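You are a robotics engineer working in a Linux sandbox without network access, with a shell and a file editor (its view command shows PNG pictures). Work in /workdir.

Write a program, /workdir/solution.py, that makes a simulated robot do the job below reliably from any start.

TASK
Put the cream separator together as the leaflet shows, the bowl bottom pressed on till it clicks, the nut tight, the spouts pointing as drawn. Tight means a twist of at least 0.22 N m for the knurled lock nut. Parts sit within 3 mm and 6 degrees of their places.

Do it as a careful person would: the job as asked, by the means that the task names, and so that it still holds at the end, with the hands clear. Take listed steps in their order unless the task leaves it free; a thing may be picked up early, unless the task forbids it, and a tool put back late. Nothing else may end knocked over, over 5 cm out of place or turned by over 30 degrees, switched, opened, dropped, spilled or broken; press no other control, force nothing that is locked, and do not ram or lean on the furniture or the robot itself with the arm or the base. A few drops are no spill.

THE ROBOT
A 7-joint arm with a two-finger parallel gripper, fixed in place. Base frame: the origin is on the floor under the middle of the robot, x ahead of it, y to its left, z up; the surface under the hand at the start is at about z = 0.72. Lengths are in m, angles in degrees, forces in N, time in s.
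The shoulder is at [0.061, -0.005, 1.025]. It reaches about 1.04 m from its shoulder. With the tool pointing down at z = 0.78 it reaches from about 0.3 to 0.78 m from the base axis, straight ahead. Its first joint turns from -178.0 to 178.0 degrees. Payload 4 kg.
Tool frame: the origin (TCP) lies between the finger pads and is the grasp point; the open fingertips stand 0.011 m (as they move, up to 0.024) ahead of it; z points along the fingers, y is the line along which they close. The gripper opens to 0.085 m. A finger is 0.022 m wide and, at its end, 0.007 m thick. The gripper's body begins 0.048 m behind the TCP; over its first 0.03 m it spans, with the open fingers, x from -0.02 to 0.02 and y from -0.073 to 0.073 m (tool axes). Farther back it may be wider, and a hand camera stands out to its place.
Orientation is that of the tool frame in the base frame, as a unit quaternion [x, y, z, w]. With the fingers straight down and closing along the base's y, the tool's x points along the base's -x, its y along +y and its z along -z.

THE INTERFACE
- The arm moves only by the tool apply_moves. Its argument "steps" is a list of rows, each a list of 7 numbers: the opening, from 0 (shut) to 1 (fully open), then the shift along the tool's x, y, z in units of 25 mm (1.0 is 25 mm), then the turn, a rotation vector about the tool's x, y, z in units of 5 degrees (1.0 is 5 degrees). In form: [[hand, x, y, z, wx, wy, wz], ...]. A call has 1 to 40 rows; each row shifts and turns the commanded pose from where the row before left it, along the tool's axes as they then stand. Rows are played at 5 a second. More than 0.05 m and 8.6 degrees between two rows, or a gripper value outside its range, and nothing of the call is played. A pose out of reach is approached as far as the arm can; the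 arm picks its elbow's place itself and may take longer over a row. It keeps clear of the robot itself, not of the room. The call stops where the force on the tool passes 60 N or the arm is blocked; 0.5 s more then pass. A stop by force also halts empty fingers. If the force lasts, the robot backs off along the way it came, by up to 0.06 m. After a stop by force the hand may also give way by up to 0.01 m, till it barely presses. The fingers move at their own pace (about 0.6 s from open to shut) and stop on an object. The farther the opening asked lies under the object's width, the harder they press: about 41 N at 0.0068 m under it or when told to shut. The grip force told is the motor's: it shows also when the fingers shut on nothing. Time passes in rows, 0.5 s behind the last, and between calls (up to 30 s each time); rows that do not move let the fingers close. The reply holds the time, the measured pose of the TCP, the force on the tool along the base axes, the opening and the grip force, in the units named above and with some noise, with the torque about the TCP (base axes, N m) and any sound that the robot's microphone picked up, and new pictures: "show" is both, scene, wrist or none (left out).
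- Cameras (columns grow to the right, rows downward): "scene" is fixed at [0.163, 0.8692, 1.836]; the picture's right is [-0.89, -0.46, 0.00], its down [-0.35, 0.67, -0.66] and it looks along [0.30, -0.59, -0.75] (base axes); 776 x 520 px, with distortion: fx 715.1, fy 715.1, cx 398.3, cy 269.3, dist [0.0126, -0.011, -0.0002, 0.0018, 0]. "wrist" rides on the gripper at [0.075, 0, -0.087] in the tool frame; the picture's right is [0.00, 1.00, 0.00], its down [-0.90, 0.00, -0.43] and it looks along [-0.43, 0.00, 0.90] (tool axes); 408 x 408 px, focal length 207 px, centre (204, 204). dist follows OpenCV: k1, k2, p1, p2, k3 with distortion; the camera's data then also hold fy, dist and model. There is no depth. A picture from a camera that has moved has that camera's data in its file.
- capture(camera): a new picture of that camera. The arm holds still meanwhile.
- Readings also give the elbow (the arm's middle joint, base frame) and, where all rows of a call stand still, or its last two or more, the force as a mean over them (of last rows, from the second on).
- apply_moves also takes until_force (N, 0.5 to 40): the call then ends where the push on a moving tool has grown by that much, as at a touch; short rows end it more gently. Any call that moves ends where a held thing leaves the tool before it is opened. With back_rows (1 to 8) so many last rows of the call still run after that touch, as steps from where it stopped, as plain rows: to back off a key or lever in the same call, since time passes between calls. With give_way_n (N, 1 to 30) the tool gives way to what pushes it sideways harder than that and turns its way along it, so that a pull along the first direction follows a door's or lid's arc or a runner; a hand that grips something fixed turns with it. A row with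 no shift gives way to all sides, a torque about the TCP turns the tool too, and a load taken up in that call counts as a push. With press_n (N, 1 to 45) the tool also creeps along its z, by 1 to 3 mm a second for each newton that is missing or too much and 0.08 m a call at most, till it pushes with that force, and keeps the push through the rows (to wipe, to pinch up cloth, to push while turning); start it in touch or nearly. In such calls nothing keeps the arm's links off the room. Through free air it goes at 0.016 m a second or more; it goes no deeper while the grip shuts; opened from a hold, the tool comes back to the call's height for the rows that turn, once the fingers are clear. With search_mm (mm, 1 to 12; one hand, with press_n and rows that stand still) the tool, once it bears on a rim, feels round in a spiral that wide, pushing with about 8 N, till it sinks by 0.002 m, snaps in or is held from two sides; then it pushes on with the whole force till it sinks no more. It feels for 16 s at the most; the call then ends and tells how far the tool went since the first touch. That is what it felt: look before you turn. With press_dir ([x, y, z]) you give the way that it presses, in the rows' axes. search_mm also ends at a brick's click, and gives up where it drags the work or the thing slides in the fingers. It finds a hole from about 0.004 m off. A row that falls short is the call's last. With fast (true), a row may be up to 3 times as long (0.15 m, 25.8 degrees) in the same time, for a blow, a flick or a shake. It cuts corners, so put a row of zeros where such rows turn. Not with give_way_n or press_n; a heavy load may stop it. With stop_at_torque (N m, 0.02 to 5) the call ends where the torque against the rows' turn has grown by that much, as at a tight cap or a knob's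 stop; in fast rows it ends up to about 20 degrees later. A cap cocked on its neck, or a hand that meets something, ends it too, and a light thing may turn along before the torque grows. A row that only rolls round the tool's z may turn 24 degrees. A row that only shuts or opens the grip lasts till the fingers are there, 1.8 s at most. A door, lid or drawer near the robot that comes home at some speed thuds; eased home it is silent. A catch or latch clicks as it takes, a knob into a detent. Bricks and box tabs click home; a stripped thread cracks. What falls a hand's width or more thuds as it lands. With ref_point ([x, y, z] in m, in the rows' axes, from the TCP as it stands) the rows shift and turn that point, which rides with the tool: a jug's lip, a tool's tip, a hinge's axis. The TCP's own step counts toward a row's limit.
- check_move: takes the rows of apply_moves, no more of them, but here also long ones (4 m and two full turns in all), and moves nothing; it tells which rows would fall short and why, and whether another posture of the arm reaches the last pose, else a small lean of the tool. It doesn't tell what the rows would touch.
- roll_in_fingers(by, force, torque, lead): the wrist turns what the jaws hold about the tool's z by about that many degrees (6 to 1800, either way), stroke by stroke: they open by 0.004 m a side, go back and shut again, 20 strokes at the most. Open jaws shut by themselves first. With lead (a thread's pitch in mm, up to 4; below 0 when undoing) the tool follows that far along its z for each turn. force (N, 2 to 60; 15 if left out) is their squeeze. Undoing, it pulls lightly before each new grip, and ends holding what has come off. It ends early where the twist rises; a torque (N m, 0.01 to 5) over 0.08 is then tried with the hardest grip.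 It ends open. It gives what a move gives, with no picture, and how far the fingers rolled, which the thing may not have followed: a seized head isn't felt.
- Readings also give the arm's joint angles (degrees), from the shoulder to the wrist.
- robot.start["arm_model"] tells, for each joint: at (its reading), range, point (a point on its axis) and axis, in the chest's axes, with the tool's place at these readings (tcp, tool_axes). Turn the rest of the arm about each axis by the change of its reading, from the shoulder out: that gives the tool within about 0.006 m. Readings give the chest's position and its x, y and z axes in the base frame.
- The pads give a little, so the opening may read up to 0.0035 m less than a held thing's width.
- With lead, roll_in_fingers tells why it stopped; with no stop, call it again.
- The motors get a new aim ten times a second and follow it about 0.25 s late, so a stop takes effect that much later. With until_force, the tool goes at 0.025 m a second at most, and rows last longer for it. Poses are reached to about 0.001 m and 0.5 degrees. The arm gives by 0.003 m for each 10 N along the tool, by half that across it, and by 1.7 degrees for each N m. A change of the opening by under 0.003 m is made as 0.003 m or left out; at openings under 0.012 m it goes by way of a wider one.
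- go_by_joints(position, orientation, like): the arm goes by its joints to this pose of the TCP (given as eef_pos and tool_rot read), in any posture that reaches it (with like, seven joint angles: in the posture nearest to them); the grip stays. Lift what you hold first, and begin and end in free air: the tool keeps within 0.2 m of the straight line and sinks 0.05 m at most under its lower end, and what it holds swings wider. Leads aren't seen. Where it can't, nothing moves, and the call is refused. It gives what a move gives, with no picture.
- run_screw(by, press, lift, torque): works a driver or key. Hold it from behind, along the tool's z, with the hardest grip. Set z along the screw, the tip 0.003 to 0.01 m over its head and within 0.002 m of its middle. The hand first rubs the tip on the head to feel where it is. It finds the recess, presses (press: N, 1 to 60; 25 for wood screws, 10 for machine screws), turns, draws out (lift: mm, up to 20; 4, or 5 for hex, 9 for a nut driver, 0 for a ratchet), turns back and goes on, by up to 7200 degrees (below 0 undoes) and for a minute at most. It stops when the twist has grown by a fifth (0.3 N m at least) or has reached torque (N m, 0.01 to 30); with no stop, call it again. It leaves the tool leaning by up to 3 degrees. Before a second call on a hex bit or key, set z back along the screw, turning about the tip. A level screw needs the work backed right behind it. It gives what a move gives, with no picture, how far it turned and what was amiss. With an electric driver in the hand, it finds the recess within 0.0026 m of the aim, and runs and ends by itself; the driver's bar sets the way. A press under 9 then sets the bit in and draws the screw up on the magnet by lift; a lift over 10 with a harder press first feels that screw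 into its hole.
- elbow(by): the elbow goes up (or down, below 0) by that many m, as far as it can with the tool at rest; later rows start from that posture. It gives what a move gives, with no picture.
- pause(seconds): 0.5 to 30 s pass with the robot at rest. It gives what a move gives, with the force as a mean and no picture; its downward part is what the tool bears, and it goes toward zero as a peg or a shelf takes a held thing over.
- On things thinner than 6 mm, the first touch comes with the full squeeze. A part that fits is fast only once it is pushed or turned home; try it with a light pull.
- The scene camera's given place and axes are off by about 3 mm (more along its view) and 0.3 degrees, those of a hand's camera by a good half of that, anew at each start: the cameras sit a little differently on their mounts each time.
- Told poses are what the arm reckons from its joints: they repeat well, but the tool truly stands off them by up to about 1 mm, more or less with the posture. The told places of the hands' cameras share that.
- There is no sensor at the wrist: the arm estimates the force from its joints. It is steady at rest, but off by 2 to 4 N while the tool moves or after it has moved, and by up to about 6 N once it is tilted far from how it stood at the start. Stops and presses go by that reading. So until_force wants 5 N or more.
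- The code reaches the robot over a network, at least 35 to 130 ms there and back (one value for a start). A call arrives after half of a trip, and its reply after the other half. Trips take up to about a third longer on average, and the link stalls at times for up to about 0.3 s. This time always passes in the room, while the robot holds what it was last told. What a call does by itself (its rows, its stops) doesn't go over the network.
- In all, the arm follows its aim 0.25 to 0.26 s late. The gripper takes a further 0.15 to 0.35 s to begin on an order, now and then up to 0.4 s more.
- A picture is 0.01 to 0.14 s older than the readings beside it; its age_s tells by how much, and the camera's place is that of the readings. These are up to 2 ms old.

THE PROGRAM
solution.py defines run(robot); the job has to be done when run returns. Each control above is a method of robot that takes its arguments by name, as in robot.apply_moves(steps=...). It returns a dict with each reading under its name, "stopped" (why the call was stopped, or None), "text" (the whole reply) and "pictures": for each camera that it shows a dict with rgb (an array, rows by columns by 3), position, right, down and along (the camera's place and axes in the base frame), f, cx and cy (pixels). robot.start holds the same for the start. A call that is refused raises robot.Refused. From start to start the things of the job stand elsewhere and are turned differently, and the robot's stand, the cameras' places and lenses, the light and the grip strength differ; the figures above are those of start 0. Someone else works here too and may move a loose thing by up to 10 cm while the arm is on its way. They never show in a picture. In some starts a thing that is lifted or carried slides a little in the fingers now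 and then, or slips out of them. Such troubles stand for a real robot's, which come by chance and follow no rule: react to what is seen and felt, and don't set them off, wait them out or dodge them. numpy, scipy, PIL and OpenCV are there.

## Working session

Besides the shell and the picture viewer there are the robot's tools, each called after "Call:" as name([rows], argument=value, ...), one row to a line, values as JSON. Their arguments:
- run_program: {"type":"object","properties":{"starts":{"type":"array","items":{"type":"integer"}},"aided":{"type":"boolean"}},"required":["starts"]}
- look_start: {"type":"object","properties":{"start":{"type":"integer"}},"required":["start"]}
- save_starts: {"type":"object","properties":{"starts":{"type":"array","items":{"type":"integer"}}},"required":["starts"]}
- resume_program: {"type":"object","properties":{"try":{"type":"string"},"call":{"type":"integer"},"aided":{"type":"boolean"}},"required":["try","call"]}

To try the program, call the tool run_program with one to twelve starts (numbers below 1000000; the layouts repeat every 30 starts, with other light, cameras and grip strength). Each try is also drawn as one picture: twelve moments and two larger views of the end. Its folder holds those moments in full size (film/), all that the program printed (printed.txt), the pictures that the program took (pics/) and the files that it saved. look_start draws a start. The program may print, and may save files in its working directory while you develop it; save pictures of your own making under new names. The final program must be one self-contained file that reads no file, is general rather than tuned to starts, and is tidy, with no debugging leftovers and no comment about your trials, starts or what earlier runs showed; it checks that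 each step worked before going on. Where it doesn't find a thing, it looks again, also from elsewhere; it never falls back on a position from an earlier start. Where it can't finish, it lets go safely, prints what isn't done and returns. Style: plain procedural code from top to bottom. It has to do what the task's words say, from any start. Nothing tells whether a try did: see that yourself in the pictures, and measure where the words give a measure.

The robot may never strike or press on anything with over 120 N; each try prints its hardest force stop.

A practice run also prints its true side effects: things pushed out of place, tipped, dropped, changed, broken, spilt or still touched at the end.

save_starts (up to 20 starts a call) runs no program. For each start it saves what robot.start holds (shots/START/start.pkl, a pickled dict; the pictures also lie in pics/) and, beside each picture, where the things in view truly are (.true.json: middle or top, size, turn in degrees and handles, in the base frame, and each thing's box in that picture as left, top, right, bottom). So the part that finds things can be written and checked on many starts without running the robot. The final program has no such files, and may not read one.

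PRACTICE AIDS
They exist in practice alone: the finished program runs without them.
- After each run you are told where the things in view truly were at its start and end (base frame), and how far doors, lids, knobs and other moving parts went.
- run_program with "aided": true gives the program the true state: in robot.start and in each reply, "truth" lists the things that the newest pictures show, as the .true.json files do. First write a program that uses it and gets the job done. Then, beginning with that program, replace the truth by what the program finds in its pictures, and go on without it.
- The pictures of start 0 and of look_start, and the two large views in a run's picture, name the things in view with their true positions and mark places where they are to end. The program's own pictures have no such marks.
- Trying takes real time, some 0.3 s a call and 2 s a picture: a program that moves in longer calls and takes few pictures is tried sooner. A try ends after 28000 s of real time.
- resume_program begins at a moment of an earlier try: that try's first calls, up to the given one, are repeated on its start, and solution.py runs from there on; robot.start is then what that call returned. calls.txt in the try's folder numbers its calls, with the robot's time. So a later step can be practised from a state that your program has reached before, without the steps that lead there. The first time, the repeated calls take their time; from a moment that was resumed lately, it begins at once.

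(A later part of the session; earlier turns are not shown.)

```bash
cd /workdir/dev; cat src/e_find.py src/f_arm.py; cat hook.py drop.py
```

```text
def likeness(rgb, tint):
    """From 0 to 1, how well these colours pass for the tint."""
    shade = np.log(rgb + 0.02)
    shade = np.stack([shade[..., 0] - shade[..., 1], shade[..., 2] - shade[..., 1], shade.max(-1)], -1)
    return np.exp(-(((shade - np.clip(shade, *TINTS[tint])) / [0.08, 0.1, 0.25]) ** 2).sum(-1))


def colours_at(points, views, cover):
    """The colours that the views show at those of these points that nothing hides."""
    colours = [np.zeros((0, 3))]
    for view in views:
        free = in_sight(view, points)
        for name, frame in cover:
            free &= ~behind_part(name, frame, points, camera(view)[:3, 3])
        colours.append(sample(view["rgb"], project(view, points)[None])[0][free])
    return np.vstack(colours)


def tint_match(name, frame, views, anyhow):
    """How well the part's colours agree with the views; only its main one counts if it may lie anyhow."""
    match, least = 1.0, 0.25 if anyhow else 0.4
    for radius, height, tint in PARTS[name]["tints"]:
        if tint == PARTS[name]["tints"][0][2] or not anyhow:
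            points = apply(frame, circle(radius, height + 0.5, 24) * MM)
            colours = [colours_at(points, [view], [] if anyhow else [(name, frame)]) for view in views]
            like = max((likeness(np.median(some, 0), tint) for some in colours if len(some) > 3), default=0.67)
            match *= least + (1 - least) * like
    return match


def turned_to_mark(name, frame, views, cover=()):
    """Turns a part that is not round about its axis till its lines and its mark agree with the views.

    Gives the pose and how clearly the lines show.
    """
    part = PARTS[name]
    mark = np.linspace(*part["mark"][:2], 9) * MM
    merits = []
    for angle in np.arange(0, 360, 1.5):
        turned = frame @ pose(axes=rot_z(angle))
        colours = colours_at(apply(turned, mark), views, [(name, frame)])
        match = (likeness(colours, part["mark"][2]).sum() + 1) / (len(colours) + 4)
        found, seen = np.full(len(part["lines"]), 0.2), np.full(len(part["lines"]), 4.0)
        for view in views:
            profile = edge_profiles(name, turned, view, np.arange(-2.0, 2.1), cover, lines_only=True)
            if profile:
                line, strength = profile["edge"] - len(part["rims"]), profile["strength"].max(1)
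                np.add.at(found, line, strength / (strength + FAINT))
                np.add.at(seen, line, 1)
        clear = 1 / np.mean(seen / found)
        merits.append((clear * (0.3 + match), angle, clear))
    _, angle, clear = max(merits)
    return fit(name, frame @ pose(axes=rot_z(angle)), views, 1, 1, 1, 1, cover)[0], clear


def scan(views, corner, size):
    """What the views show in each cell of a box: its colour, and a quadratic form that tells edges by direction."""
    rows, columns, layers = np.int32(np.array(size) / CELL)
    flat = np.dstack([*np.meshgrid(np.arange(rows), np.arange(columns), indexing="ij"), np.zeros((rows, columns))])
    images = []
    for view in views:
        field = ((view["dx"] + 1j * view["dy"]) ** 2).sum(2)
        field /= abs(field) + (1.5 * FAINT) ** 2
        images.append(cv2.GaussianBlur(np.dstack([field.real, field.imag]), (0, 0), 0.7))
    edges, rgb = np.zeros((layers, rows, columns, 6), np.float32), np.zeros((layers, rows, columns, 3), np.float16)
    for layer in range(layers):
        points, cells = apply(corner, (flat.reshape(-1, 3) + UP * layer) * CELL), np.zeros((rows * columns, 10))
        for view, image in zip(views, images):
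            local = apply(inverse(camera(view)), points)
            shown = np.nonzero((abs(local[:, :2]) < local[:, 2:]).all(1) & (local[:, 2] > 0.05))[0]
            shown = shown[in_sight(view, points[shown])]
            local, (column, row) = local[shown], np.int32(np.rint(project(view, points[shown]))).T
            cosine, sine = image[row, column].T[..., None]
            to_box = (inverse(corner) @ camera(view))[:3, :3].T
            a, b = (to_box[i] - local[:, i:i + 1] / local[:, 2:] * to_box[2] for i in (0, 1))
            form = (cosine * (paired(b, b) - paired(a, a)) - sine * (paired(a, b) + paired(b, a)))
            form *= 2 / (a * a + b * b).sum(1, keepdims=True)
            weight = (local * local).sum(1, keepdims=True) ** -2.5
            cells[shown] += weight * np.c_[form, view["rgb"][row, column], np.ones(len(shown))]
        edges[layer], rgb[layer] = np.split((cells[:, :9] / (cells[:, 9:] + 20)).reshape(rows, columns, 9), [6], 2)
    return dict(corner=corner, views=views, edges=edges, rgb=rgb)


def paired(a, b):
    return a[..., [0, 1, 2, 0, 0, 1]] * b[..., [0, 1, 2, 1, 2, 2]]


def leanings(tilts):
    """Orientations that lean by these angles to all sides."""
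    return [rot_z(side) @ rot([0, np.radians(tilt), 0]) @ rot_z(-side) for tilt in tilts
            for side in np.linspace(0, 360, max(round(38 * np.sin(np.radians(tilt))), 1), endpoint=False)]


def outline_from_above(name, turn):
    """Points in mm on the first two rims of a part that is turned so, and on its flanks if it lies; their directions."""
    part = PARTS[name]
    rims = [circle(*part["rims"][0], 20), circle(*part["rims"][1], 10)]
    points = np.vstack(rims) @ turn.T
    along = np.vstack([np.cross(UP, rim) / np.hypot(*rim[0, :2]) for rim in rims]) @ turn.T
    for radius, low, high in part.get("walls", []) if abs(turn[2, 2]) < 0.6 else []:
        flank = np.cross(UP, turn[:, 2]) / np.hypot(*turn[:2, 2]) * radius
        axis = np.outer(np.arange(low, high, 5), turn[:, 2])
        points = np.vstack([points, axis + flank, axis - flank])
        along = np.vstack([along, np.tile(turn[:, 2], (2 * len(axis), 1))])
    return points, along


def likely_poses(name, box, rests, tilts, count):
    """The poses in the box, resting between these heights, at which edges and colour are most like the part's."""
    part = PARTS[name]
    low, high = (int((height - box["corner"][2, 3]) / CELL + 0.5) for height in rests)

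    def around(cells, point):
        x, y, z = np.int32(np.rint(point / CELL))
        z = np.clip(z, -low, len(cells) - high - 1)
        return cells[low + z:high + z + 1], (-x, -y)

    tinted = np.array([np.float32(likeness(np.float32(layer), part["tints"][0][2])) for layer in box["rgb"]])
    spots = np.vstack([circle(radius, height, 6) for radius, height, tint in part["tints"]
                       if tint == part["tints"][0][2]])
    frames, merits, layers = [], [], []
    for turn in leanings(tilts):
        foot = -np.array([*middle(name, pose(axes=turn))[:2], extent(name, pose(axes=turn))[0]])
        points, along = outline_from_above(name, turn)
        edges = colour = 0
        for point, way in zip(points, along):
            cells, shift = around(box["edges"], foot + point * MM)
            edges += np.roll(cells @ np.float32(paired(way, way) * [1, 1, 1, 2, 2, 2]), shift, (1, 2))
        for point in spots @ turn.T:
            colour += np.roll(*around(tinted, foot + point * MM), (1, 2))
        merit = (edges / len(along) + 0.05) * (0.3 + 0.7 * np.minimum(1.3 * colour / len(spots), 1))
        frames.append(pose(foot, turn))
        merits.append(merit.max(0))
        layers.append(np.uint8(merit.argmax(0)))
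    merit, best = np.max(merits, 0), np.argmax(merits, 0)
    peaks = sorted(zip(*np.nonzero(merit == maximum_filter(merit, 7))), key=lambda cell: -merit[cell])[:count]
    return [box["corner"] @ shifted(frames[best[cell]], np.array([*cell, low + int(layers[best[cell]][cell])]) * CELL)
            for cell in peaks]


def candidates(name, box, rests, tilts, known=None):
    """Poses at which the box may hold this part, each with a merit from 0 to 1.

    With a list of the things whose places are known, the part may lie anyhow between them.
    """
    found, anyhow = [], known is not None
    for guess in likely_poses(name, box, rests, tilts, 20 if anyhow else 14 if PARTS[name]["radius"] < 0.04 else 6):
        if any(np.linalg.norm((middle(name, guess) - middle(*other))[:2]) < 0.7 * PARTS[other[0]]["radius"]
               for other in known or []):
            continue
        cover = [other for other in known or [] if apart(other[1], guess) < 0.16]
        showing = [view for view in box["views"] if in_sight(view, apply(guess, PARTS[name]["points"])).mean() > 0.3]
        showing = sorted(showing, key=lambda view: apart(camera(view), guess))[:4]
        starts = [(guess, 6), (levelled(name, guess), 2) if abs(guess[2, 2]) > 0.94 else (guess, 12)]
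        frame, score, inner = max((fit(name, start, showing, 3, 3, tilt, 0, cover) for start, tilt in starts),
                                  key=lambda result: result[1])
        match = tint_match(name, frame, showing if anyhow else showing[:3], anyhow)
        if anyhow and score * match > 0.2:
            frame, score, inner = max((frame, score, inner), fit(name, frame, showing, 2, 2, 8, 0, cover),
                                      key=lambda result: result[1])
            shown = sum(in_sight(view, apply(frame, PARTS[name]["points"])).mean() for view in showing)
            match *= min(shown / 2, 1) * (1.25 if lean(frame) < 25 and inner > 0.12 else 1)
        if "mark" in PARTS[name] and score * match > 0.25:
            frame = turned_to_mark(name, frame, showing, cover)[0]
            score = fit(name, frame, showing, 1, 1, 1, 1, cover)[1]
        lowest = extent(name, frame)[0]
        astray = max(abs(lowest - np.clip(lowest, *rests)) - 0.005, 0)
        found.append((score * match * np.exp(-(astray / 0.005) ** 2), frame))
    return [(merit, frame) for merit, frame in found if merit > 0.25]


def find_parts(names, box):
    """Shares out the round things in the box among these parts; gives each one's pose, or None."""
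    places, entries = [], []
    for name in dict.fromkeys(names):
        rests = TABLE + np.array(PARTS[name]["rests"]) * MM
        tilts = (0,) if PARTS[name]["rests"][0] else (0, 9, 18)
        entries += [(merit, name, frame) for merit, frame in candidates(name, box, rests, tilts)]
    for merit, name, frame in sorted(entries, key=lambda entry: -entry[0]):
        for place in places:
            first, (_, there) = next(iter(place.items()))
            if apart(frame, there) < 0.9 * max(PARTS[name]["radius"], PARTS[first]["radius"]):
                place.setdefault(name, (merit, frame))
                break
        else:
            places.append({name: (merit, frame)})
    merits = np.array([[place.get(name, [0])[0] for place in places] + [0.01] * len(names) for name in names])
    chosen = linear_sum_assignment(merits, maximize=True)[1]
    return [places[i][name][1] if i < len(places) else None for name, i in zip(names, chosen)]


def find_leaflet(views, base):
    """The middle of the leaflet's lower edge, with x to its back, from where white paper borders on darker things."""
    width, back, up = SHEET
    corners = np.array([(0, -width / 2, 0), (0, width / 2, 0), (back, width / 2, up), (back, -width / 2, up)])
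    sides = list(zip(corners, np.roll(corners, -1, 0)))
    outline = np.vstack([np.linspace(a, b, 12)[1:-1] for a, b in sides])
    inward = np.repeat([corners.mean(0) - (a + b) / 2 for a, b in sides], 10, 0)
    inward /= np.linalg.norm(inward, axis=1, keepdims=True)
    papers = []
    for view in views:
        paper = cv2.morphologyEx(cv2.blur(view["rgb"].min(2), (3, 3)), cv2.MORPH_CLOSE, np.ones((7, 7)))
        paper[int(len(paper) * (1 if view["tool"] is None else 0.56)):] = np.nan
        paper[0] = paper[-1] = paper[:, 0] = paper[:, -1] = np.nan
        papers.append(paper)

    def contrast(trials, points):
        turned = np.exp(1j * (trials[:, 2:] + np.pi)) * (points[:, 0] + 1j * points[:, 1])
        local = np.dstack([turned.real + trials[:, :1], turned.imag + trials[:, 1:2], 0 * turned.real + points[:, 2]])
        merit = 0
        for view, paper in zip(views, papers):
            inner, outer = np.split(sample(paper, project(view, apply(base, local))), 2, 1)
            merit += np.nansum(np.clip(inner - outer, -0.12, 0.12) * inner, 1) * (3 if view["tool"] is None else 1)
        return merit

    random = np.random.default_rng(0)
    trials = random.uniform([-0.45, -0.5, -0.6], [-0.1, 0.5, 0.6], (20000, 3))
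    for band in (0.025, 0.015, 0.01, 0.006, 0.004):
        points = np.vstack([outline + band * inward, outline - band * inward])
        best = trials[np.argsort(-np.concatenate([contrast(some, points) for some in np.array_split(trials, 10)]))[:60]]
        trials = np.vstack([best, best.repeat(40, 0) + random.normal(size=(2400, 3)) * band / 2 * [1, 1, 4]])
    return base @ pose([*best[0, :2], 0], rot_z(180 + np.degrees(best[0, 2])))
def arm_at(angles):
    """The tool's pose at these joint angles, and a point on each joint's axis with that axis."""
    model = STATE["robot"].start["arm_model"]
    frame, points, axes = pose(STATE["reading"]["chest position"]), [], []
    for angle, at, point, axis in zip(angles, model["at"], np.array(model["point"]), np.array(model["axis"])):
        points.append(apply(frame, point))
        axes.append(frame[:3, :3] @ axis)
        turn = rot(axis / np.linalg.norm(axis) * np.radians(angle - at))
        frame = frame @ pose(point - turn @ point, turn)
    return frame @ pose(model["tcp"], np.transpose(model["tool_axes"])), np.array(points), np.array(axes)


def joints_for(target):
    """Joint angles that reach this pose with the elbow up, or None."""
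    reach = np.linalg.norm(apply(target, -WRIST * UP) - SHOULDER)
    if not 0.27 < reach < 0.722:
        return None
    angles = np.array([bearing(target), 35, 0, 75, 0, 65, wrap(heading(target @ DOWN) - bearing(target))])
    for _ in range(40):
        frame, points, axes = arm_at(angles)
        error = np.r_[target[:3, 3] - frame[:3, 3], 0.3 * rotvec(target[:3, :3] @ frame[:3, :3].T)]
        if np.linalg.norm(error) < 3e-4:
            angles = wrap(angles)
            low, high = np.transpose(STATE["robot"].start["arm_model"]["range"])
            return angles if (angles > low + 4).all() and (angles < high - 4).all() else None
        slope = np.r_[np.cross(axes, frame[:3, 3] - points).T, 0.3 * axes.T] * [1, 1, 0, 1, 1, 1, 1]
        step = np.degrees(slope.T @ np.linalg.solve(slope @ slope.T + 1e-4 * np.eye(6), error))
        angles = angles + step * min(1, 25 / abs(step).max())
    return None


def bearing(frame):
    """The direction in which the shoulder sees this place."""
    return np.degrees(np.arctan2(frame[1, 3] - SHOULDER[1], frame[0, 3] - SHOULDER[0]))


def hand_over(place, tilt=0, turn=0):
    """The tool at this place with the camera on its outer side, leaning outward and turned by so much."""
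    return pose(place, rot_z(bearing(pose(place))) @ rot([0, -np.radians(tilt), 0]) @ rot_z(turn)) @ DOWN


def in_reach(frame):
    """The same pose, drawn in towards the shoulder or pushed out from it as far as the arm needs."""
    outward = rot_z(bearing(frame))[:, 0]
    for shift in sorted(np.arange(-0.3, 0.15, 0.02), key=abs):
        if joints_for(shifted(frame, outward * shift)) is not None:
            return shifted(frame, outward * shift)
    return None


def hand_balls(width):
    """Balls (x, y, z, radius) in the tool frame that fill the fingers, the gripper, its camera and the wrist."""
    tip, gap = fingertip(width) / MM, width / 2 / MM
    finger = [(x, gap + 3.7, tip - back, 4) for x in (-7.5, 0, 7.5) for back in (3.7, 11, 19)]
    finger += [(x, gap + 8, tip - 30, 8) for x in (-4, 4)]
    finger += [(0, gap + 19, tip - 46, 14), (0, 0.55 * gap + 36, tip - 65, 14), (0, 50, -82, 18)]
    body = [(0, 0, -88, 38), (0, 0, -125, 42), (80, 0, -97, 34), (45, 0, -128, 30)]
    body += [(0, 0, z, 48) for z in (-170, -210, -250, -290)]
    return np.array(finger + [(x, -y, z, r) for x, y, z, r in finger] + body) * MM


def part_balls(name, grip):
    """Small balls in the tool frame around a part that the hand holds."""
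    rings = [circle(radius, height, 16) + [x, 0, 0] for x, radius, low, high in PARTS[name]["bulk"]
             for height in (low, (low + high) / 2, high)]
    points = apply(grip, np.vstack([np.zeros(3), *rings]) * MM)
    return np.c_[points, np.full(len(points), MM)]


def room_around(centres, radii, skip=()):
    """How near each of these sets of balls comes to the table, the leaflet, the wall and the things."""
    gap = np.where(radii > 0.01, centres[..., 2] - TABLE - TRAY, 1.0)
    for thing in STATE["things"] + STATE["racks"]:
        if thing["frame"] is not None and not any(thing is other for other in skip):
            x, y, z = np.moveaxis(apply(inverse(thing["frame"]), centres), 2, 0) / MM
            for offset, radius, low, high in PARTS[thing["name"]]["bulk"]:
                out, over = np.hypot(x - offset, y) - radius, np.maximum(low - z, z - high)
                distance = np.hypot(np.maximum(out, 0), np.maximum(over, 0)) + np.minimum(np.maximum(out, over), 0)
                gap = np.minimum(gap, distance * MM)
    if STATE["leaflet"] is not None:
        width, back, up = SHEET
        x, y, z = np.moveaxis(apply(inverse(STATE["leaflet"]), centres), 2, 0)
        gap = np.minimum(gap, np.max([(z * back - x * up) / np.hypot(back, up), abs(y) - width / 2, z - up], 0) - 0.008)
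        front, right, _ = np.moveaxis(apply(inverse(STATE["table"]), centres), 2, 0)
        beside = np.minimum(front - WINDOW[0], WINDOW[1] - front)
        gap = np.minimum(gap, np.minimum(WALL - right, np.maximum(CURTAINS - right, beside)))
    return (gap - radii).min(1)


def clearance(tools, balls, skip=()):
    """The room around these balls in the tool frame at each of these poses of the tool."""
    tools = np.asarray(tools)
    return room_around(np.einsum("pij,nj->pni", tools[:, :3, :3], balls[:, :3]) + tools[:, None, :3, 3],
                       balls[:, 3], skip)


def hand_clearance(tools, width=None):
    """The room around the hand and what it holds at each of these poses."""
    balls, held = hand_balls(width or STATE["reading"]["width"]), STATE["held"]
    if held:
        balls = np.vstack([balls, part_balls(held["name"], STATE["grip"])])
    return clearance(tools, balls, [held])


def forearm_clearance(postures):
    joints = np.array([arm_at(angles)[1] for angles in postures])
    return room_around(np.linspace(joints[:, 3], joints[:, 5], 7, axis=1), np.full(7, 0.055))


def reachable(targets):
    """Whether the arm reaches all these poses in much the same posture, with its forearm clear."""
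    postures = []
    for target in targets:
        postures.append(joints_for(target))
        if postures[-1] is None or forearm_clearance(postures[-1:])[0] < 0.005:
            return False
    return np.ptp(postures, axis=0).max() < 60


def call(control, **arguments):
    """Uses one of the robot's controls and keeps its reading; a refusal counts as a stop."""
    try:
        STATE["reading"] = getattr(STATE["robot"], control)(**arguments)
    except STATE["robot"].Refused as refusal:
        STATE["reading"] = dict(STATE["reading"], stopped=f"refused: {refusal}", heard=None)
    STATE["sounds"] += STATE["reading"].get("heard") or ""
    return STATE["reading"]


def tool():
    return pose(STATE["reading"]["eef_pos"], Rotation.from_quat(STATE["reading"]["tool_rot"]).as_matrix())


def still(rows):
    return [[STATE["opening"], 0, 0, 0, 0, 0, 0]] * rows


def look():
    reading = call("apply_moves", steps=still(1), show="wrist")
    return make_view(reading["pictures"]["wrist"], tool(), reading["width"])


def set_opening(width):
    opening = float(np.clip(width / SPAN, 0, 1))
    if opening != STATE["opening"]:
        STATE["opening"] = opening
        call("apply_moves", steps=still(2))


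def move(target, pace=0.03, **options):
    """Goes straight to this pose in rows of at most this length; tells why it was stopped, or None."""
    for _ in range(2):
        start = STATE["aim"]
        way, turn = target[:3, 3] - start[:3, 3], rotvec(start[:3, :3].T @ target[:3, :3])
        count = int(min(max(np.linalg.norm(way) / pace, np.degrees(np.linalg.norm(turn)) / 6), 39)) + 1
        rows = [[STATE["opening"], *(way @ start[:3, :3] @ rot(turn * i / count) / count / 0.025),
                 *(np.degrees(turn) / count / 5)] for i in range(count)]
        stopped = call("apply_moves", steps=np.array(rows).tolist(), **options)["stopped"]
        share = np.clip((tool() - start)[:3, 3] @ way / (way @ way + 1e-12), 0, 1) if stopped else 1
        STATE["aim"] = pose(start[:3, 3] + share * way, start[:3, :3] @ rot(share * turn))
        if np.linalg.norm((tool() - STATE["aim"])[:3, 3]) < 0.004:
            break
        STATE["aim"] = tool()
        if stopped:
            break
    return stopped


def rise(by, pace=0.03, **options):
    return move(shifted(STATE["aim"], UP * by), pace, **options)


def back_off():
    """Goes straight up till the hand, with what it holds or else wide open, is clear of everything."""
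    heights = np.arange(0.04, 0.2, 0.01)
    room = hand_clearance([shifted(tool(), UP * height) for height in heights], None if STATE["held"] else SPAN)
    return rise(heights[np.argmax(room >= min(0.012, room.max()))], 0.02)


def feel(control, **arguments):
    """Uses a control that finds its own way, and goes on from where it ends."""
    reading = call(control, **arguments)
    STATE["aim"] = tool()
    return reading


def swing(target, angles):
    """Goes by the joints to this pose and posture, in stages if the robot refuses the whole way at once."""
    for stages in (1, 8):
        postures = np.linspace(STATE["reading"]["joint angles"], angles, stages + 1)[1:]
        for stop, posture in zip([arm_at(posture)[0] for posture in postures[:-1]] + [target], postures):
            orientation = Rotation.from_matrix(stop[:3, :3]).as_quat()
            stopped = call("go_by_joints", position=stop[:3, 3].tolist(), orientation=orientation.tolist(),
                           like=posture.tolist())["stopped"]
            STATE["aim"] = tool() if stopped else stop
            if stopped:
                break
        if not stopped or "refused" not in stopped:
            break
    return stopped


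def way_to(target, upright):
    """Poses and postures on the lowest clear way to the target, with the hand upright halfway if asked; or None."""
    start, ways = tool(), []
    for height in (0, 0.9, 0.96, 1.02, 1.08, 1.14, 1.2)[upright:]:
        leave, come = ([in_reach(at_height(end, height))] * bool(height > end[2, 3] + 0.01) for end in (start, target))
        halfway = [in_reach(hand_over([*(start + target)[:2, 3] / 2, height]))] if upright else []
        stops = leave + halfway + come + [target]
        angles = [None if stop is None else joints_for(stop) for stop in stops]
        if all(a is not None for a in angles):
            legs = zip([STATE["reading"]["joint angles"]] + angles, angles)
            postures = np.vstack([np.linspace(a, b, 30) for a, b in legs])
            path = np.array([arm_at(posture)[0] for posture in postures])
            room = np.minimum(hand_clearance(path), forearm_clearance(postures))
            near_ends = [room[i] + 0.1 * np.linalg.norm(path[:, :2, 3] - path[i, :2, 3], axis=1) for i in (0, -1)]
            ways.append(((room - np.minimum(np.min(near_ends, 0), 0.025)).min(), list(zip(stops, angles))))
            if ways[-1][0] > -0.003:
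                break
    return max([(-0.015, None), *ways], key=lambda way: way[0])[1]


def travel(target):
    """Goes to a pose in free air; tells why it did not get there, or None."""
    if target is None or hand_clearance([target])[0] < -0.002:
        return "there is no room for the hand"
    for upright in (False, True):
        way = way_to(target, upright)
        trouble = None if way else "refused: there is no clear way"
        for stop, angles in way or []:
            trouble = trouble or swing(stop, angles)
        if trouble is None or "refused" not in trouble:
            break
    return trouble


# ---- development logging ----
import pickle as _pk, time as _tm
_L=[];_N=[0];_T={}
def _f(f): return f"({f[0,3]*1000:.1f},{f[1,3]*1000:.1f},{f[2,3]*1000:.1f})l{lean(f):.1f}h{heading(f):.0f}"
def _say(*a): _L.append(('say',' '.join(str(x) for x in a)))
def _slim(r): return {k:({c:{a:b for a,b in p.items() if a!='rgb'} for c,p in v.items()} if k=='pictures' and v else v) for k,v in r.items()}
_call=call
def call(control,**a):
    r=_call(control,**a);_N[0]+=1
    _L.append(('call',_N[0],control,a,_slim(r)))
    return r
_mv=make_view
def make_view(*a,**k): return dict(_mv(*a,**k),n=_N[0])
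_fit=fit
def fit(name,guess,views,*a,**k):
    r=_fit(name,guess,views,*a,**k)
    if not _T.get('quiet'): _L.append(('fit',name,guess,[v.get('n') for v in views],a,k,r[0],r[1],STATE['mount']))
    return r
def _wrap(n,quiet=False,res=lambda r:r,always=False):
    f=globals()[n]
    def g(*a,**k):
        q=_T.get('quiet');_T['quiet']=quiet or q
        nm=a[0]['name'] if a and isinstance(a[0],dict) and 'name' in a[0] else a[0] if a and isinstance(a[0],str) else ''
        if not quiet: _L.append(('enter',n,nm,_N[0],_pk.dumps({x:y for x,y in STATE.items() if x not in('robot','reading','survey')})))
        t=_tm.process_time();r=f(*a,**k);_T['quiet']=q
        if not q or always: _say(n,nm,'->',res(r),f'cpu {_tm.process_time()-t:.1f}')
        if n in('mount','survey'): _pk.dump(_L,open('log.pkl','wb'))
        return r
    globals()[n]=g
for _n in 'survey grasp lift put set_down check tighten align centre find_again find_tower sits_at mount'.split(): _wrap(_n)
_wrap('calibrate',True);_wrap('find_parts',True,lambda r:[None if f is None else _f(f) for f in r]);_wrap('find_leaflet',True,_f)
_wrap('plan_grip',True,lambda r:None if r[0] is None else f"w{r[0]['width']} d{r[0]['depth']} "+_f(r[1]@DOWN))
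_wrap('plan_setting_down',True,lambda r:r and (round(float(r[0]),1),_f(r[1])))
_wrap('turned_to_mark',True,lambda r:(_f(r[0]),round(heading(r[0]),1),round(r[1],2)))
_wrap('candidates',True,lambda r:[(round(float(m),2),_f(f)) for m,f in sorted(r,key=lambda c:-c[0])[:3]])
_run=run
def run(robot):
    _L.append(('call',0,'start',{},_slim(robot.start)))
    try: _run(robot)
    finally: _pk.dump(_L,open('log.pkl','wb'))


# ---- practice only: lets go of some parts on their way ----
_D={}
_carry=carry_over_seat;_travel=travel
def carry_over_seat(thing):
    if not _D:
        rng=_D['rng']=np.random.default_rng(int(abs(STATE['table'][0,3]*1e7+STATE['table'][1,3]*1e6))+SEED)
        _D['names']=list(rng.choice(NAMES,COUNT,replace=False));print('drops:',*_D['names'],sep=' / ')
    _D['now']=thing['name'] in _D['names'] and (thing['name']!='cone disc' or _D['rng'].random()<0.4)
    try: return _carry(thing)
    finally: _D['now']=False
def travel(target):
    if not _D.get('now') or target is None or not STATE['held']: return _travel(target)
    way=way_to(target,False)
    if not way: return _travel(target)
    _D['now']=False;_D['names'].remove(STATE['held']['name'])
    pts=[tool()]+[s for s,_ in way];k=int(np.argmax([apart(a,b) for a,b in zip(pts,pts[1:])]))
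    for s,a in way[:k]: swing(s,a)
    f=_D['rng'].uniform(0.05,0.85);a0=np.array(STATE['reading']['joint angles']);mid=a0+(way[k][1]-a0)*f
    swing(arm_at(mid)[0],mid)
    v=(arm_at(mid+(way[k][1]-a0)*0.02)[0]-arm_at(mid)[0])[:3,3];v=tool()[:3,:3].T@v/np.linalg.norm(v)*_D['rng'].uniform(0.1,0.45)
    op=min((STATE['jaws']['width']+_D['rng'].uniform(2,8))*MM/SPAN,1)
    feel('apply_moves',steps=[[op,*v.tolist(),0,0,0]]*4);_say('dropped',STATE['held']['name'],'->',_f(tool()@STATE['grip']))
    call('apply_moves',steps=[[op,0,0,0,0,0,0]]*3)
    call('apply_moves',steps=still(3))
    return 'the held thing left the tool (practice)'
SEED=0;COUNT=4
NAMES=["bowl bottom","rubber ring","cone disc","top disc","bowl hood","lock nut","skim milk spout","cream spout","float chamber","float","milk tank","tap pin"]
```

```bash
cd /workdir/dev; cat src/c_geom.py src/d_vision.py
```

```text
def rot(vector):
    return cv2.Rodrigues(np.asarray(vector, float))[0]


def rot_z(degrees):
    return rot(UP * np.radians(degrees))


def rotvec(matrix):
    return Rotation.from_matrix(matrix).as_rotvec()


def pose(position=(0, 0, 0), axes=np.eye(3)):
    frame = np.eye(4)
    frame[:3, :3], frame[:3, 3] = axes, position
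    return frame


def inverse(frame):
    return pose(-frame[:3, :3].T @ frame[:3, 3], frame[:3, :3].T)


def apply(frame, points):
    return points @ frame[:3, :3].T + frame[:3, 3]


def shifted(frame, by):
    return pose(frame[:3, 3] + by, frame[:3, :3])


def at_height(frame, height):
    return shifted(frame, UP * (height - frame[2, 3]))


def wrap(degrees):
    return (degrees + 180) % 360 - 180


def heading(frame):
    return np.degrees(np.arctan2(frame[1, 0] - frame[0, 1], frame[0, 0] + frame[1, 1]))


def lean(frame):
    return np.degrees(np.arccos(np.clip(frame[2, 2], -1, 1)))


def apart(a, b):
    return np.linalg.norm(a[:2, 3] - b[:2, 3])


def circle(radius, height, count):
    angle = np.linspace(0, 2 * np.pi, count, endpoint=False)
    return np.c_[radius * np.cos(angle), radius * np.sin(angle), np.full(count, height)]


def middle(name, frame):
    return apply(frame, UP * PARTS[name]["height"] / 2)


def turned_over(name, frame):
    return frame @ pose(UP * PARTS[name]["height"]) @ DOWN


def levelled(name, frame):
    """The part turned about its middle, by the least that makes its axis plumb."""
    way = np.cross(frame[:3, 2], UP * np.sign(frame[2, 2]))
    axes = rot(way * np.arcsin(min(np.linalg.norm(way), 1)) / (np.linalg.norm(way) + 1e-9)) @ frame[:3, :3]
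    return pose(middle(name, frame) - axes[:, 2] * PARTS[name]["height"] / 2, axes)


def extent(name, frame):
    """The heights of the part's lowest and highest point."""
    radius, height = np.transpose(PARTS[name]["solid"]) * MM
    centres, out = frame[2, 3] + height * frame[2, 2], radius * np.hypot(*frame[:2, 2])
    return (centres - out).min(), (centres + out).max()


def fingertip(width):
    """How far the fingertips stand ahead of the TCP at this opening."""
    return np.sqrt(0.0571 ** 2 - (width / 2 - 0.0049) ** 2) - 0.0325


def hand_boxes(width):
    """Pads, finger links and body of the gripper as boxes (low and high corner) in the tool frame."""
    tip, gap = fingertip(width), width / 2
    boxes = [((-0.02, -0.073, -0.1), (0.02, 0.073, -0.053))]
    for half, near, far, back, front in ((0.0112, 0, 0.0075, 0.042, 0), (0.0112, 0, 0.015, 0.05, 0.022),
                                         (0.0135, 0.005, 0.036, 0.075, 0.046)):
        boxes.append(((-half, gap + near, tip - back), (half, gap + far, tip - front)))
        boxes.append(((-half, -gap - far, tip - back), (half, -gap - near, tip - front)))
    return np.array(boxes)


def prepare_parts():
    """Adds to each part its size, a raster of its cross-section and points along its edges."""
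    for name, part in PARTS.items():
        solid = np.array(part["solid"], float)
        part["bulk"] = BULK.get(name, [(0, solid[:, 0].max(), 0, solid[:, 1].max())])
        part["radius"], part["height"] = solid.max(0) * MM
        raster = np.zeros((300, 200), np.uint8)
        cv2.fillPoly(raster, [np.int32(np.round(solid * 2 + [0, 4]))], 1)
        part["raster"] = cv2.erode(raster, np.ones((3, 3), np.uint8)) > 0
        points, along = [], []
        for radius, height in part["rims"]:
            ring = circle(radius, height, int(np.clip(2.4 * radius, 16, 96)))
            points.append(ring)
            along.append(np.cross(UP, ring) / radius)
        for a, b in np.array(part.get("lines", []), float):
            length = np.linalg.norm(b - a)
            points.append(np.linspace(a, b, int(np.clip(length / 3, 9, 30)))[1:-1])
            along.append(np.tile((b - a) / length, (len(points[-1]), 1)))
        part["edge"] = np.concatenate([np.full(len(p), i) for i, p in enumerate(points)])
        part["points"], part["along"] = np.vstack(points) * MM, np.vstack(along)


def make_view(picture, tool=None, width=None):
    """A picture with its camera; a wrist picture also has the hand that hides part of it."""
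    axes = np.array([picture["right"], picture["down"], picture["along"]], float).T
    rgb = np.asarray(picture["rgb"], np.float32) / 255
    tone = cv2.GaussianBlur(0.7 * np.arcsin(np.sqrt(0.04 + 0.92 * rgb)), (0, 0), 0.7)
    return dict(told=pose(picture["position"], Rotation.from_matrix(axes).as_matrix()), tool=tool, width=width,
                rgb=rgb, dx=cv2.Scharr(tone, -1, 1, 0) / 32, dy=cv2.Scharr(tone, -1, 0, 1) / 32,
                glare=cv2.erode(np.float32(rgb.min(2) > 0.96), np.ones((3, 3), np.uint8)),
                focal=np.array([picture["f"], picture.get("fy", picture["f"])]),
                centre=np.array([picture["cx"], picture["cy"]]) - 0.5, dist=picture.get("dist"))


def camera(view):
    return view["told"] if view["tool"] is None else view["told"] @ STATE["mount"]


def project(view, points):
    local = apply(inverse(camera(view)), points)
    xy = local[..., :2] / np.maximum(local[..., 2:], 0.01)
    if view["dist"] is not None:
        k1, k2, p1, p2, k3 = view["dist"]
        x, y = np.clip(xy[..., 0], -2, 2), np.clip(xy[..., 1], -2, 2)
        r2 = x * x + y * y
        gain = 1 + r2 * (k1 + r2 * (k2 + r2 * k3))
        xy = np.stack([x * gain + 2 * p1 * x * y + p2 * (r2 + 2 * x * x),
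                       y * gain + 2 * p2 * x * y + p1 * (r2 + 2 * y * y)], -1)
    return xy * view["focal"] + view["centre"]


def sample(image, pixels):
    return cv2.remap(image, pixels.astype(np.float32), None, cv2.INTER_LINEAR, borderMode=cv2.BORDER_REPLICATE)


def behind_part(name, frame, points, eye):
    """Which points the part, standing at this frame, hides from the eye."""
    part = PARTS[name]
    start = apply(inverse(frame), points)
    way = apply(inverse(frame), eye) - start
    way /= np.linalg.norm(way, axis=1, keepdims=True)
    nearest = ((UP * part["height"] / 2 - start) * way).sum(1)
    size = np.hypot(part["radius"], part["height"] / 2)
    first, last = np.maximum(nearest - size, 1.5 * MM), np.maximum(nearest + size, 1.5 * MM)
    steps = first[:, None] + (last - first)[:, None] * np.linspace(0, 1, 48) ** 1.5
    ray = start[:, None] + way[:, None] * steps[..., None]
    column = np.minimum(np.hypot(ray[..., 0], ray[..., 1]) * 2000 + 0.5, 199).astype(int)
    row = np.clip(ray[..., 2] * 2000 + 4.5, 0, 299).astype(int)
    return part["raster"][row, column].any(1)


def behind_spout(name, frame, points, eye):
    """Which points the spout of such a part hides from the eye."""
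    hidden = np.zeros(len(points), bool)
    way = (eye - points) / np.linalg.norm(eye - points, axis=1, keepdims=True)
    for offset, radius, low, high in PARTS[name]["bulk"][1:] if "spout" in name else []:
        centre = apply(frame, np.array([offset, 0, (low + high) / 2]) * MM) - points
        hidden |= ((centre * way).sum(1) > 0) & (np.linalg.norm(np.cross(centre, way), axis=1) < 1.2 * radius * MM)
    return hidden


def in_sight(view, points):
    """Which points lie in the picture and are not hidden by the gripper."""
    pixels = project(view, points)
    rows, columns = view["rgb"].shape[:2]
    free = (pixels > 3).all(1) & (pixels < [columns - 4, rows - 4]).all(1)
    if view["tool"] is None:
        return free
    eye = apply(inverse(view["tool"]), camera(view)[:3, 3])
    way = apply(inverse(view["tool"]), points) - eye + 1e-9
    for low, high in hand_boxes(view["width"]):
        a, b = (low - 1.2 * MM - eye) / way, (high + 1.2 * MM - eye) / way
        free &= np.minimum(a, b).max(1) > np.minimum(np.maximum(a, b).min(1), 1)
    return free & (pixels[:, 1] < 0.8 * rows)


def visible_edges(name, frame, view, cover=(), lines_only=False):
    """Points on the part's edges and outline that this view shows, their directions and edge numbers."""
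    part = PARTS[name]
    eye = camera(view)[:3, 3]
    x, y, _ = apply(inverse(frame), eye)
    points, along, edge = [part["points"]], [part["along"]], [part["edge"]]
    for number, (radius, low, high) in enumerate(part.get("walls", [])):
        if np.hypot(x, y) > 1.3 * radius * MM:
            heights = np.linspace(low, high, int((high - low) / 3) + 2)
            for side in (-1, 1):
                angle = np.arctan2(y, x) + side * np.arccos(radius * MM / np.hypot(x, y))
                points.append((np.outer(heights, UP) + radius * np.array([np.cos(angle), np.sin(angle), 0])) * MM)
                along.append(np.tile(UP, (len(heights), 1)))
                edge.append(np.full(len(heights), -1 - number))
    points, along, edge = np.vstack(points), np.vstack(along), np.concatenate(edge)
    world = apply(frame, points)
    free = in_sight(view, world) & (edge >= len(part["rims"]) if lines_only else True)
    for other, place in [(name, frame), *cover]:
        if free.any():
            free[free] = ~behind_part(other, place, world[free], eye)
    for other, place in cover:
        free &= ~behind_spout(other, place, world, eye)
    return points[free], along[free], edge[free]


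def edge_profiles(name, frame, view, offsets, cover, lines_only=False):
    """The edge strength across each visible edge point, and how the point moves with the part's pose."""
    points, along, edge = visible_edges(name, frame, view, cover, lines_only)
    if len(points) < 8:
        return None
    world = apply(frame, points)
    pixels = project(view, world)
    tangent = project(view, apply(frame, points + along * 1e-4)) - pixels
    tangent /= np.linalg.norm(tangent, axis=1, keepdims=True) + 1e-12
    normal = tangent[:, ::-1] * [1, -1]
    across = pixels[:, None] + normal[:, None] * offsets[:, None]
    dx, dy = sample(view["dx"], across), sample(view["dy"], across)
    crossing = np.linalg.norm(dx * normal[:, None, :1] + dy * normal[:, None, 1:], axis=2)
    running = np.linalg.norm(dx * tangent[:, None, :1] + dy * tangent[:, None, 1:], axis=2)
    slope = np.stack([((project(view, world + step) - pixels) * normal).sum(1) for step in np.eye(3) * 1e-4], 1) * 1e4
    slope = np.c_[slope, np.cross(world - middle(name, frame), slope) @ frame[:3, :3]]
    return dict(edge=edge, crossing=crossing, strength=np.maximum(crossing - 1.5 * running, 0), slope=slope,
                weight=1 - 0.8 * sample(view["glare"], pixels[None])[0])


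def moved(name, frame, change):
    """The part shifted along the base axes and turned about its own axes through its middle."""
    pivot = pose(UP * PARTS[name]["height"] / 2)
    return shifted(frame @ pivot @ pose(axes=rot(change[3:])) @ inverse(pivot), change[:3])


def nearest_edges(profile, offsets):
    """For each point the offset in pixels of the nearest edge, and the trust in it."""
    crossing = profile["crossing"]
    peak = np.zeros(crossing.shape, bool)
    peak[:, 1:-1] = (crossing[:, 1:-1] >= crossing[:, :-2]) & (crossing[:, 1:-1] > crossing[:, 2:])
    trust = peak * profile["strength"] / (profile["strength"] + FAINT)
    best = np.clip((trust * np.exp(-offsets ** 2 / 3)).argmax(1), 1, len(offsets) - 2)
    rows = np.arange(len(best))
    before, at, after = crossing[rows, best - 1], crossing[rows, best], crossing[rows, best + 1]
    between = np.clip(0.5 * (before - after) / np.minimum(before - 2 * at + after, -1e-9), -0.5, 0.5)
    return offsets[best] + between * (offsets[1] - offsets[0]), trust[rows, best]


def fit(name, guess, views, shift=3, rise=2, tilt=2, spin=0, cover=()):
    """Fits the part to the views from a guess that is off by about so many mm and degrees.

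    Gives the pose, the share of its visible edges that the pictures bear out, and that of its second rim alone.
    """
    spread = np.r_[np.array([shift, shift, rise]) * MM, np.radians([tilt, tilt, spin])] + 1e-6
    random = np.random.default_rng(0)
    frame, total = guess, np.zeros(6)
    for scale in (1.0, 0.3):
        offsets = np.arange(-14, 14.1, 0.5)
        profiles = [p for p in (edge_profiles(name, frame, view, offsets, cover) for view in views) if p]
        if not profiles:
            return guess, 0.0, 0.0
        strength = np.vstack([p["strength"] for p in profiles])
        slope = np.vstack([p["slope"] for p in profiles])
        keep = random.permutation(len(slope))[:500]
        strength, slope = strength[keep] / (strength[keep] + 2 * FAINT), slope[keep]
        mean, sigma = np.zeros(6), spread * scale
        for blur in (2.5, 2, 1.5, 1, 0.5)[0 if scale == 1 else 2:]:
            table = cv2.GaussianBlur(strength, (0, 1), blur * scale ** 0.5)
            trials = mean + sigma * random.normal(size=(400, 6))
            trials[0] = mean
            index = np.clip(np.rint(trials @ slope.T * 2) + len(offsets) // 2, 0, len(offsets) - 1).astype(int)
            merit = table[np.arange(len(slope)), index].mean(1) - 0.004 * (((total + trials) / spread) ** 2).sum(1)
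            best = trials[np.argsort(-merit)[:20]]
            mean, sigma = best[:6].mean(0), best.std(0) + 0.05 * spread * scale
        frame, total = moved(name, frame, mean), total + mean
    offsets = np.arange(-2.5, 2.6, 0.5)
    for _ in range(3):
        profiles = [p for p in (edge_profiles(name, frame, view, offsets, cover) for view in views) if p]
        if not profiles:
            return guess, 0.0, 0.0
        for profile in profiles:
            profile["miss"], profile["trust"] = nearest_edges(profile, offsets)
        slope, miss, trust = (np.concatenate([p[key] for p in profiles]) for key in ("slope", "miss", "trust"))
        change = np.zeros(6)
        for _ in range(4):
            weight = trust / (1 + ((miss - slope @ change) / 0.6) ** 2)
            change = np.linalg.solve(slope.T @ (slope * weight[:, None]) + np.diag(spread ** -2),
                                     slope.T @ (weight * miss) - total / spread ** 2)
        frame, total = moved(name, frame, change), total + change
    weight, edge = (np.concatenate([p[key] for p in profiles]) for key in ("weight", "edge"))
    borne = trust * np.exp(-(miss - slope @ change) ** 2)
    return frame, np.average(borne, weights=weight), borne[edge == 1].sum() / (weight[edge == 1].sum() + 3)


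def calibrate(views):
    """Finds how the wrist camera sits on its mount from where it sees the open finger pads."""
    mounts = np.array([inverse(view["tool"]) @ view["told"] for view in views])
    told = pose(mounts[:, :3, 3].mean(0), Rotation.from_matrix(mounts[:, :3, :3]).mean().as_matrix())
    in_tool = [dict(view, tool=None, told=told) for view in views]
    starts = [pose(told[:3, 2] * depth) for depth in (-0.005, 0, 0.005)]
    pads, score, _ = max((fit("finger pads", start, in_tool, 3, 3, 0) for start in starts), key=lambda f: f[1])
    STATE["eye"] = inverse(pads) @ told
    STATE["mount"] = inverse(told) @ STATE["eye"]
    return score
```

```bash
cd /workdir/dev; cat sm.py off.py dr.py ed.py; python3 dr.py 27 | head -70; ls /workdir; ls /workdir/tries | tail -12; df -h /workdir | tail -1
```

```text
"""sm.py RUN START [all]: the 'say' lines of mounts that had trouble (or all), with call numbers"""
from rd import *
import re
d,L=rlog(int(sys.argv[1]),sys.argv[2]);cur=[];n=0;bad=False;k=0
for e in L:
    if e[0]=='call':
        n=e[1];r=e[4]
        if r.get('heard') or (r['stopped'] and 'grown' not in r['stopped'] and 'asked' not in r['stopped']): cur.append(f"{n}:[{r.get('heard') or ''} {(r['stopped'] or '')[:30]}]")
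    if e[0]=='say':
        t=re.sub(r' cpu .*','',e[1]);t=re.sub(r'np.float64','',t)
        w=t.split()
        fail=(w[0] in'grasp lift put check centre tighten align mount set_down' .split() and not t.endswith('None')) or (w[0]=='sits_at' and t.endswith('False')) or w[0] in('find_tower','find_again')
        bad|=fail
        if w[0] not in('calibrate','find_parts','find_leaflet') and not (w[0]=='sits_at' and t.endswith('True')): cur.append(f"{n}:{w[0]}>{t.split('->')[1][1:90]}")
        if w[0] in('mount','survey'):
            if bad or len(sys.argv)>3: print('*',t[:30],'|',' | '.join(cur)[:1800])
            cur=[];bad=False
"""offline helper: restore(run,start,what,index) loads the logged STATE"""
from rd import *
class _R: pass
def restore(run,s,what='take',name=None,k=0):
    d,L=rlog(run,s);W,R=views_of(d,L)
    es=[e for e in L if e[0]=='enter' and e[1]==what and name in(None,e[2])];e=es[k]
    STATE.update(pickle.loads(e[4]));r=_R();r.start=R[min(R)];STATE.update(robot=r,reading=R[e[3]])
    first=[x[3] for x in L if x[0]=='enter' and x[1]=='mount']
    ns=[n for n in R if R[n].get('pictures') and n>0 and n<=(first[0] if first else 999)]
    STATE['survey']=[W[n] for n in ns]
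    return d,L,W,R,e[3]
"""dr.py RUN: where each practice drop happened and how the part ended"""
from rd import *
for d in sorted(glob.glob(f'/workdir/runs/{int(sys.argv[1]):03d}_start*')):
    L=pickle.load(open(d+'/log.pkl','rb'));n=0
    for i,e in enumerate(L):
        if e[0]=='call': n=e[1]
        if e[0]=='say' and e[1].startswith('dropped'):
            name=e[1][8:].split(' ->')[0];T=None;k=0
            for x in L[i:]:
                if x[0]=='call':
                    k+=1
                    ts=[t for t in x[4].get('truth') or [] if t['name']==name and (name!='cone disc' or t['centre'][2]<0.74 or t['tilt']>3 )]
                    if ts and k>3: T=ts[0]
                    if k>12: break
            fa=next((x for x in L[i:] if x[0]=='enter' and x[1]=='put'),None)
            f=fa and next(t for t in pickle.loads(fa[4])['things'] if not t['done'])
            print(d[-2:],n,e[1][8:],'| true',T and (T['centre'],T['tilt']),'| est',f and f['frame'] is not None and (f['name'][:5],np.round(middle(f['name'],f['frame']),3).tolist(),round(lean(f['frame']))))
def sub(f,a,b):
    t=open('/workdir/dev/src/'+f).read();assert t.count(a)==1,(f,a,t.count(a));open('/workdir/dev/src/'+f,'w').write(t.replace(a,b))
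def between(f,a,b,new):
    t=open('/workdir/dev/src/'+f).read();i=t.index(a);j=t.index(b,i) if b else len(t);open('/workdir/dev/src/'+f,'w').write(t[:i]+new+t[j:])
t0 93 cone disc -> (561.2,-70.3,912.9)l0.3h153 | true ([0.533, 0.035, 0.73], 156) | est ('cone ', [0.511, 0.09, 0.743], 3)
t0 388 float chamber -> (593.8,-163.3,936.0)l0.1h-169 | true ([0.674, -0.29, 0.744], 180) | est ('float', [0.674, -0.29, 0.737], 1)
23 32 bowl bottom -> (492.5,112.0,856.4)l0.2h179 | true None | est ('bowl ', [0.476, 0.113, 0.756], 0)
23 438 float chamber -> (604.4,-9.1,927.6)l0.2h-177 | true ([0.611, 0.001, 0.747], 3) | est ('float', [0.61, 0.0, 0.747], 3)
23 489 float -> (669.4,291.6,937.8)l0.1h165 | true ([0.665, 0.302, 0.735], 0) | est ('float', [0.665, 0.302, 0.735], 2)
23 575 tap pin -> (551.7,239.8,1021.3)l0.2h162 | true ([0.547, 0.264, 0.776], 0) | est ('tap p', [0.547, 0.263, 0.774], 1)
24 328 skim milk spout -> (592.1,92.2,909.9)l0.1h115 | true ([0.404, -0.228, 0.038], 0) | est None
25 47 bowl bottom -> (574.6,61.5,850.9)l0.1h144 | true None | est ('bowl ', [0.517, 0.142, 0.743], 105)
25 458 skim milk spout -> (544.3,-36.4,904.4)l0.4h123 | true ([-0.445, -0.499, 0.038], 180) | est None
26 208 cone disc -> (629.4,82.0,947.0)l0.3h173 | true ([0.624, 0.119, 0.725], 0) | est ('cone ', [0.478, 0.358, 0.744], 2)
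26 375 cream spout -> (602.3,-103.1,897.8)l0.1h161 | true ([0.571, -0.112, 0.739], 6) | est ('cream', [0.603, -0.121, 0.74], 7)
26 430 float chamber -> (614.0,-43.3,933.7)l0.1h-167 | true ([0.602, -0.213, 0.744], 180) | est ('float', [0.601, -0.212, 0.739], 6)
27 31 bowl bottom -> (468.1,18.2,812.9)l0.4h177 | true None | est ('bowl ', [0.447, 0.024, 0.76], 14)
27 333 bowl hood -> (633.2,44.4,896.7)l0.3h-12 | true ([0.642, 0.067, 0.75], 0) | est ('bowl ', [0.642, 0.067, 0.75], 0)
27 460 cream spout -> (542.1,-323.8,867.1)l0.2h124 | true ([0.562, -0.299, 0.741], 0) | est ('cream', [0.573, -0.33, 0.741], 0)
27 645 float -> (695.8,270.8,909.6)l0.3h173 | true ([0.733, 0.141, 0.747], 96) | est ('float', [0.732, 0.141, 0.748], 96)
28 32 bowl bottom -> (537.1,49.8,854.8)l0.2h-174 | true None | est ('bowl ', [0.82, 0.159, 0.75], 131)
29 31 bowl bottom -> (424.4,206.3,816.6)l0.0h173 | true None | est ('bowl ', [0.425, 0.124, 0.74], 110)
dev
pics
runs
shots
solution.py
start0
/dev/vda        252G  5.2G   76G   7% /ls: cannot access '/workdir/tries': No such file or directory
```

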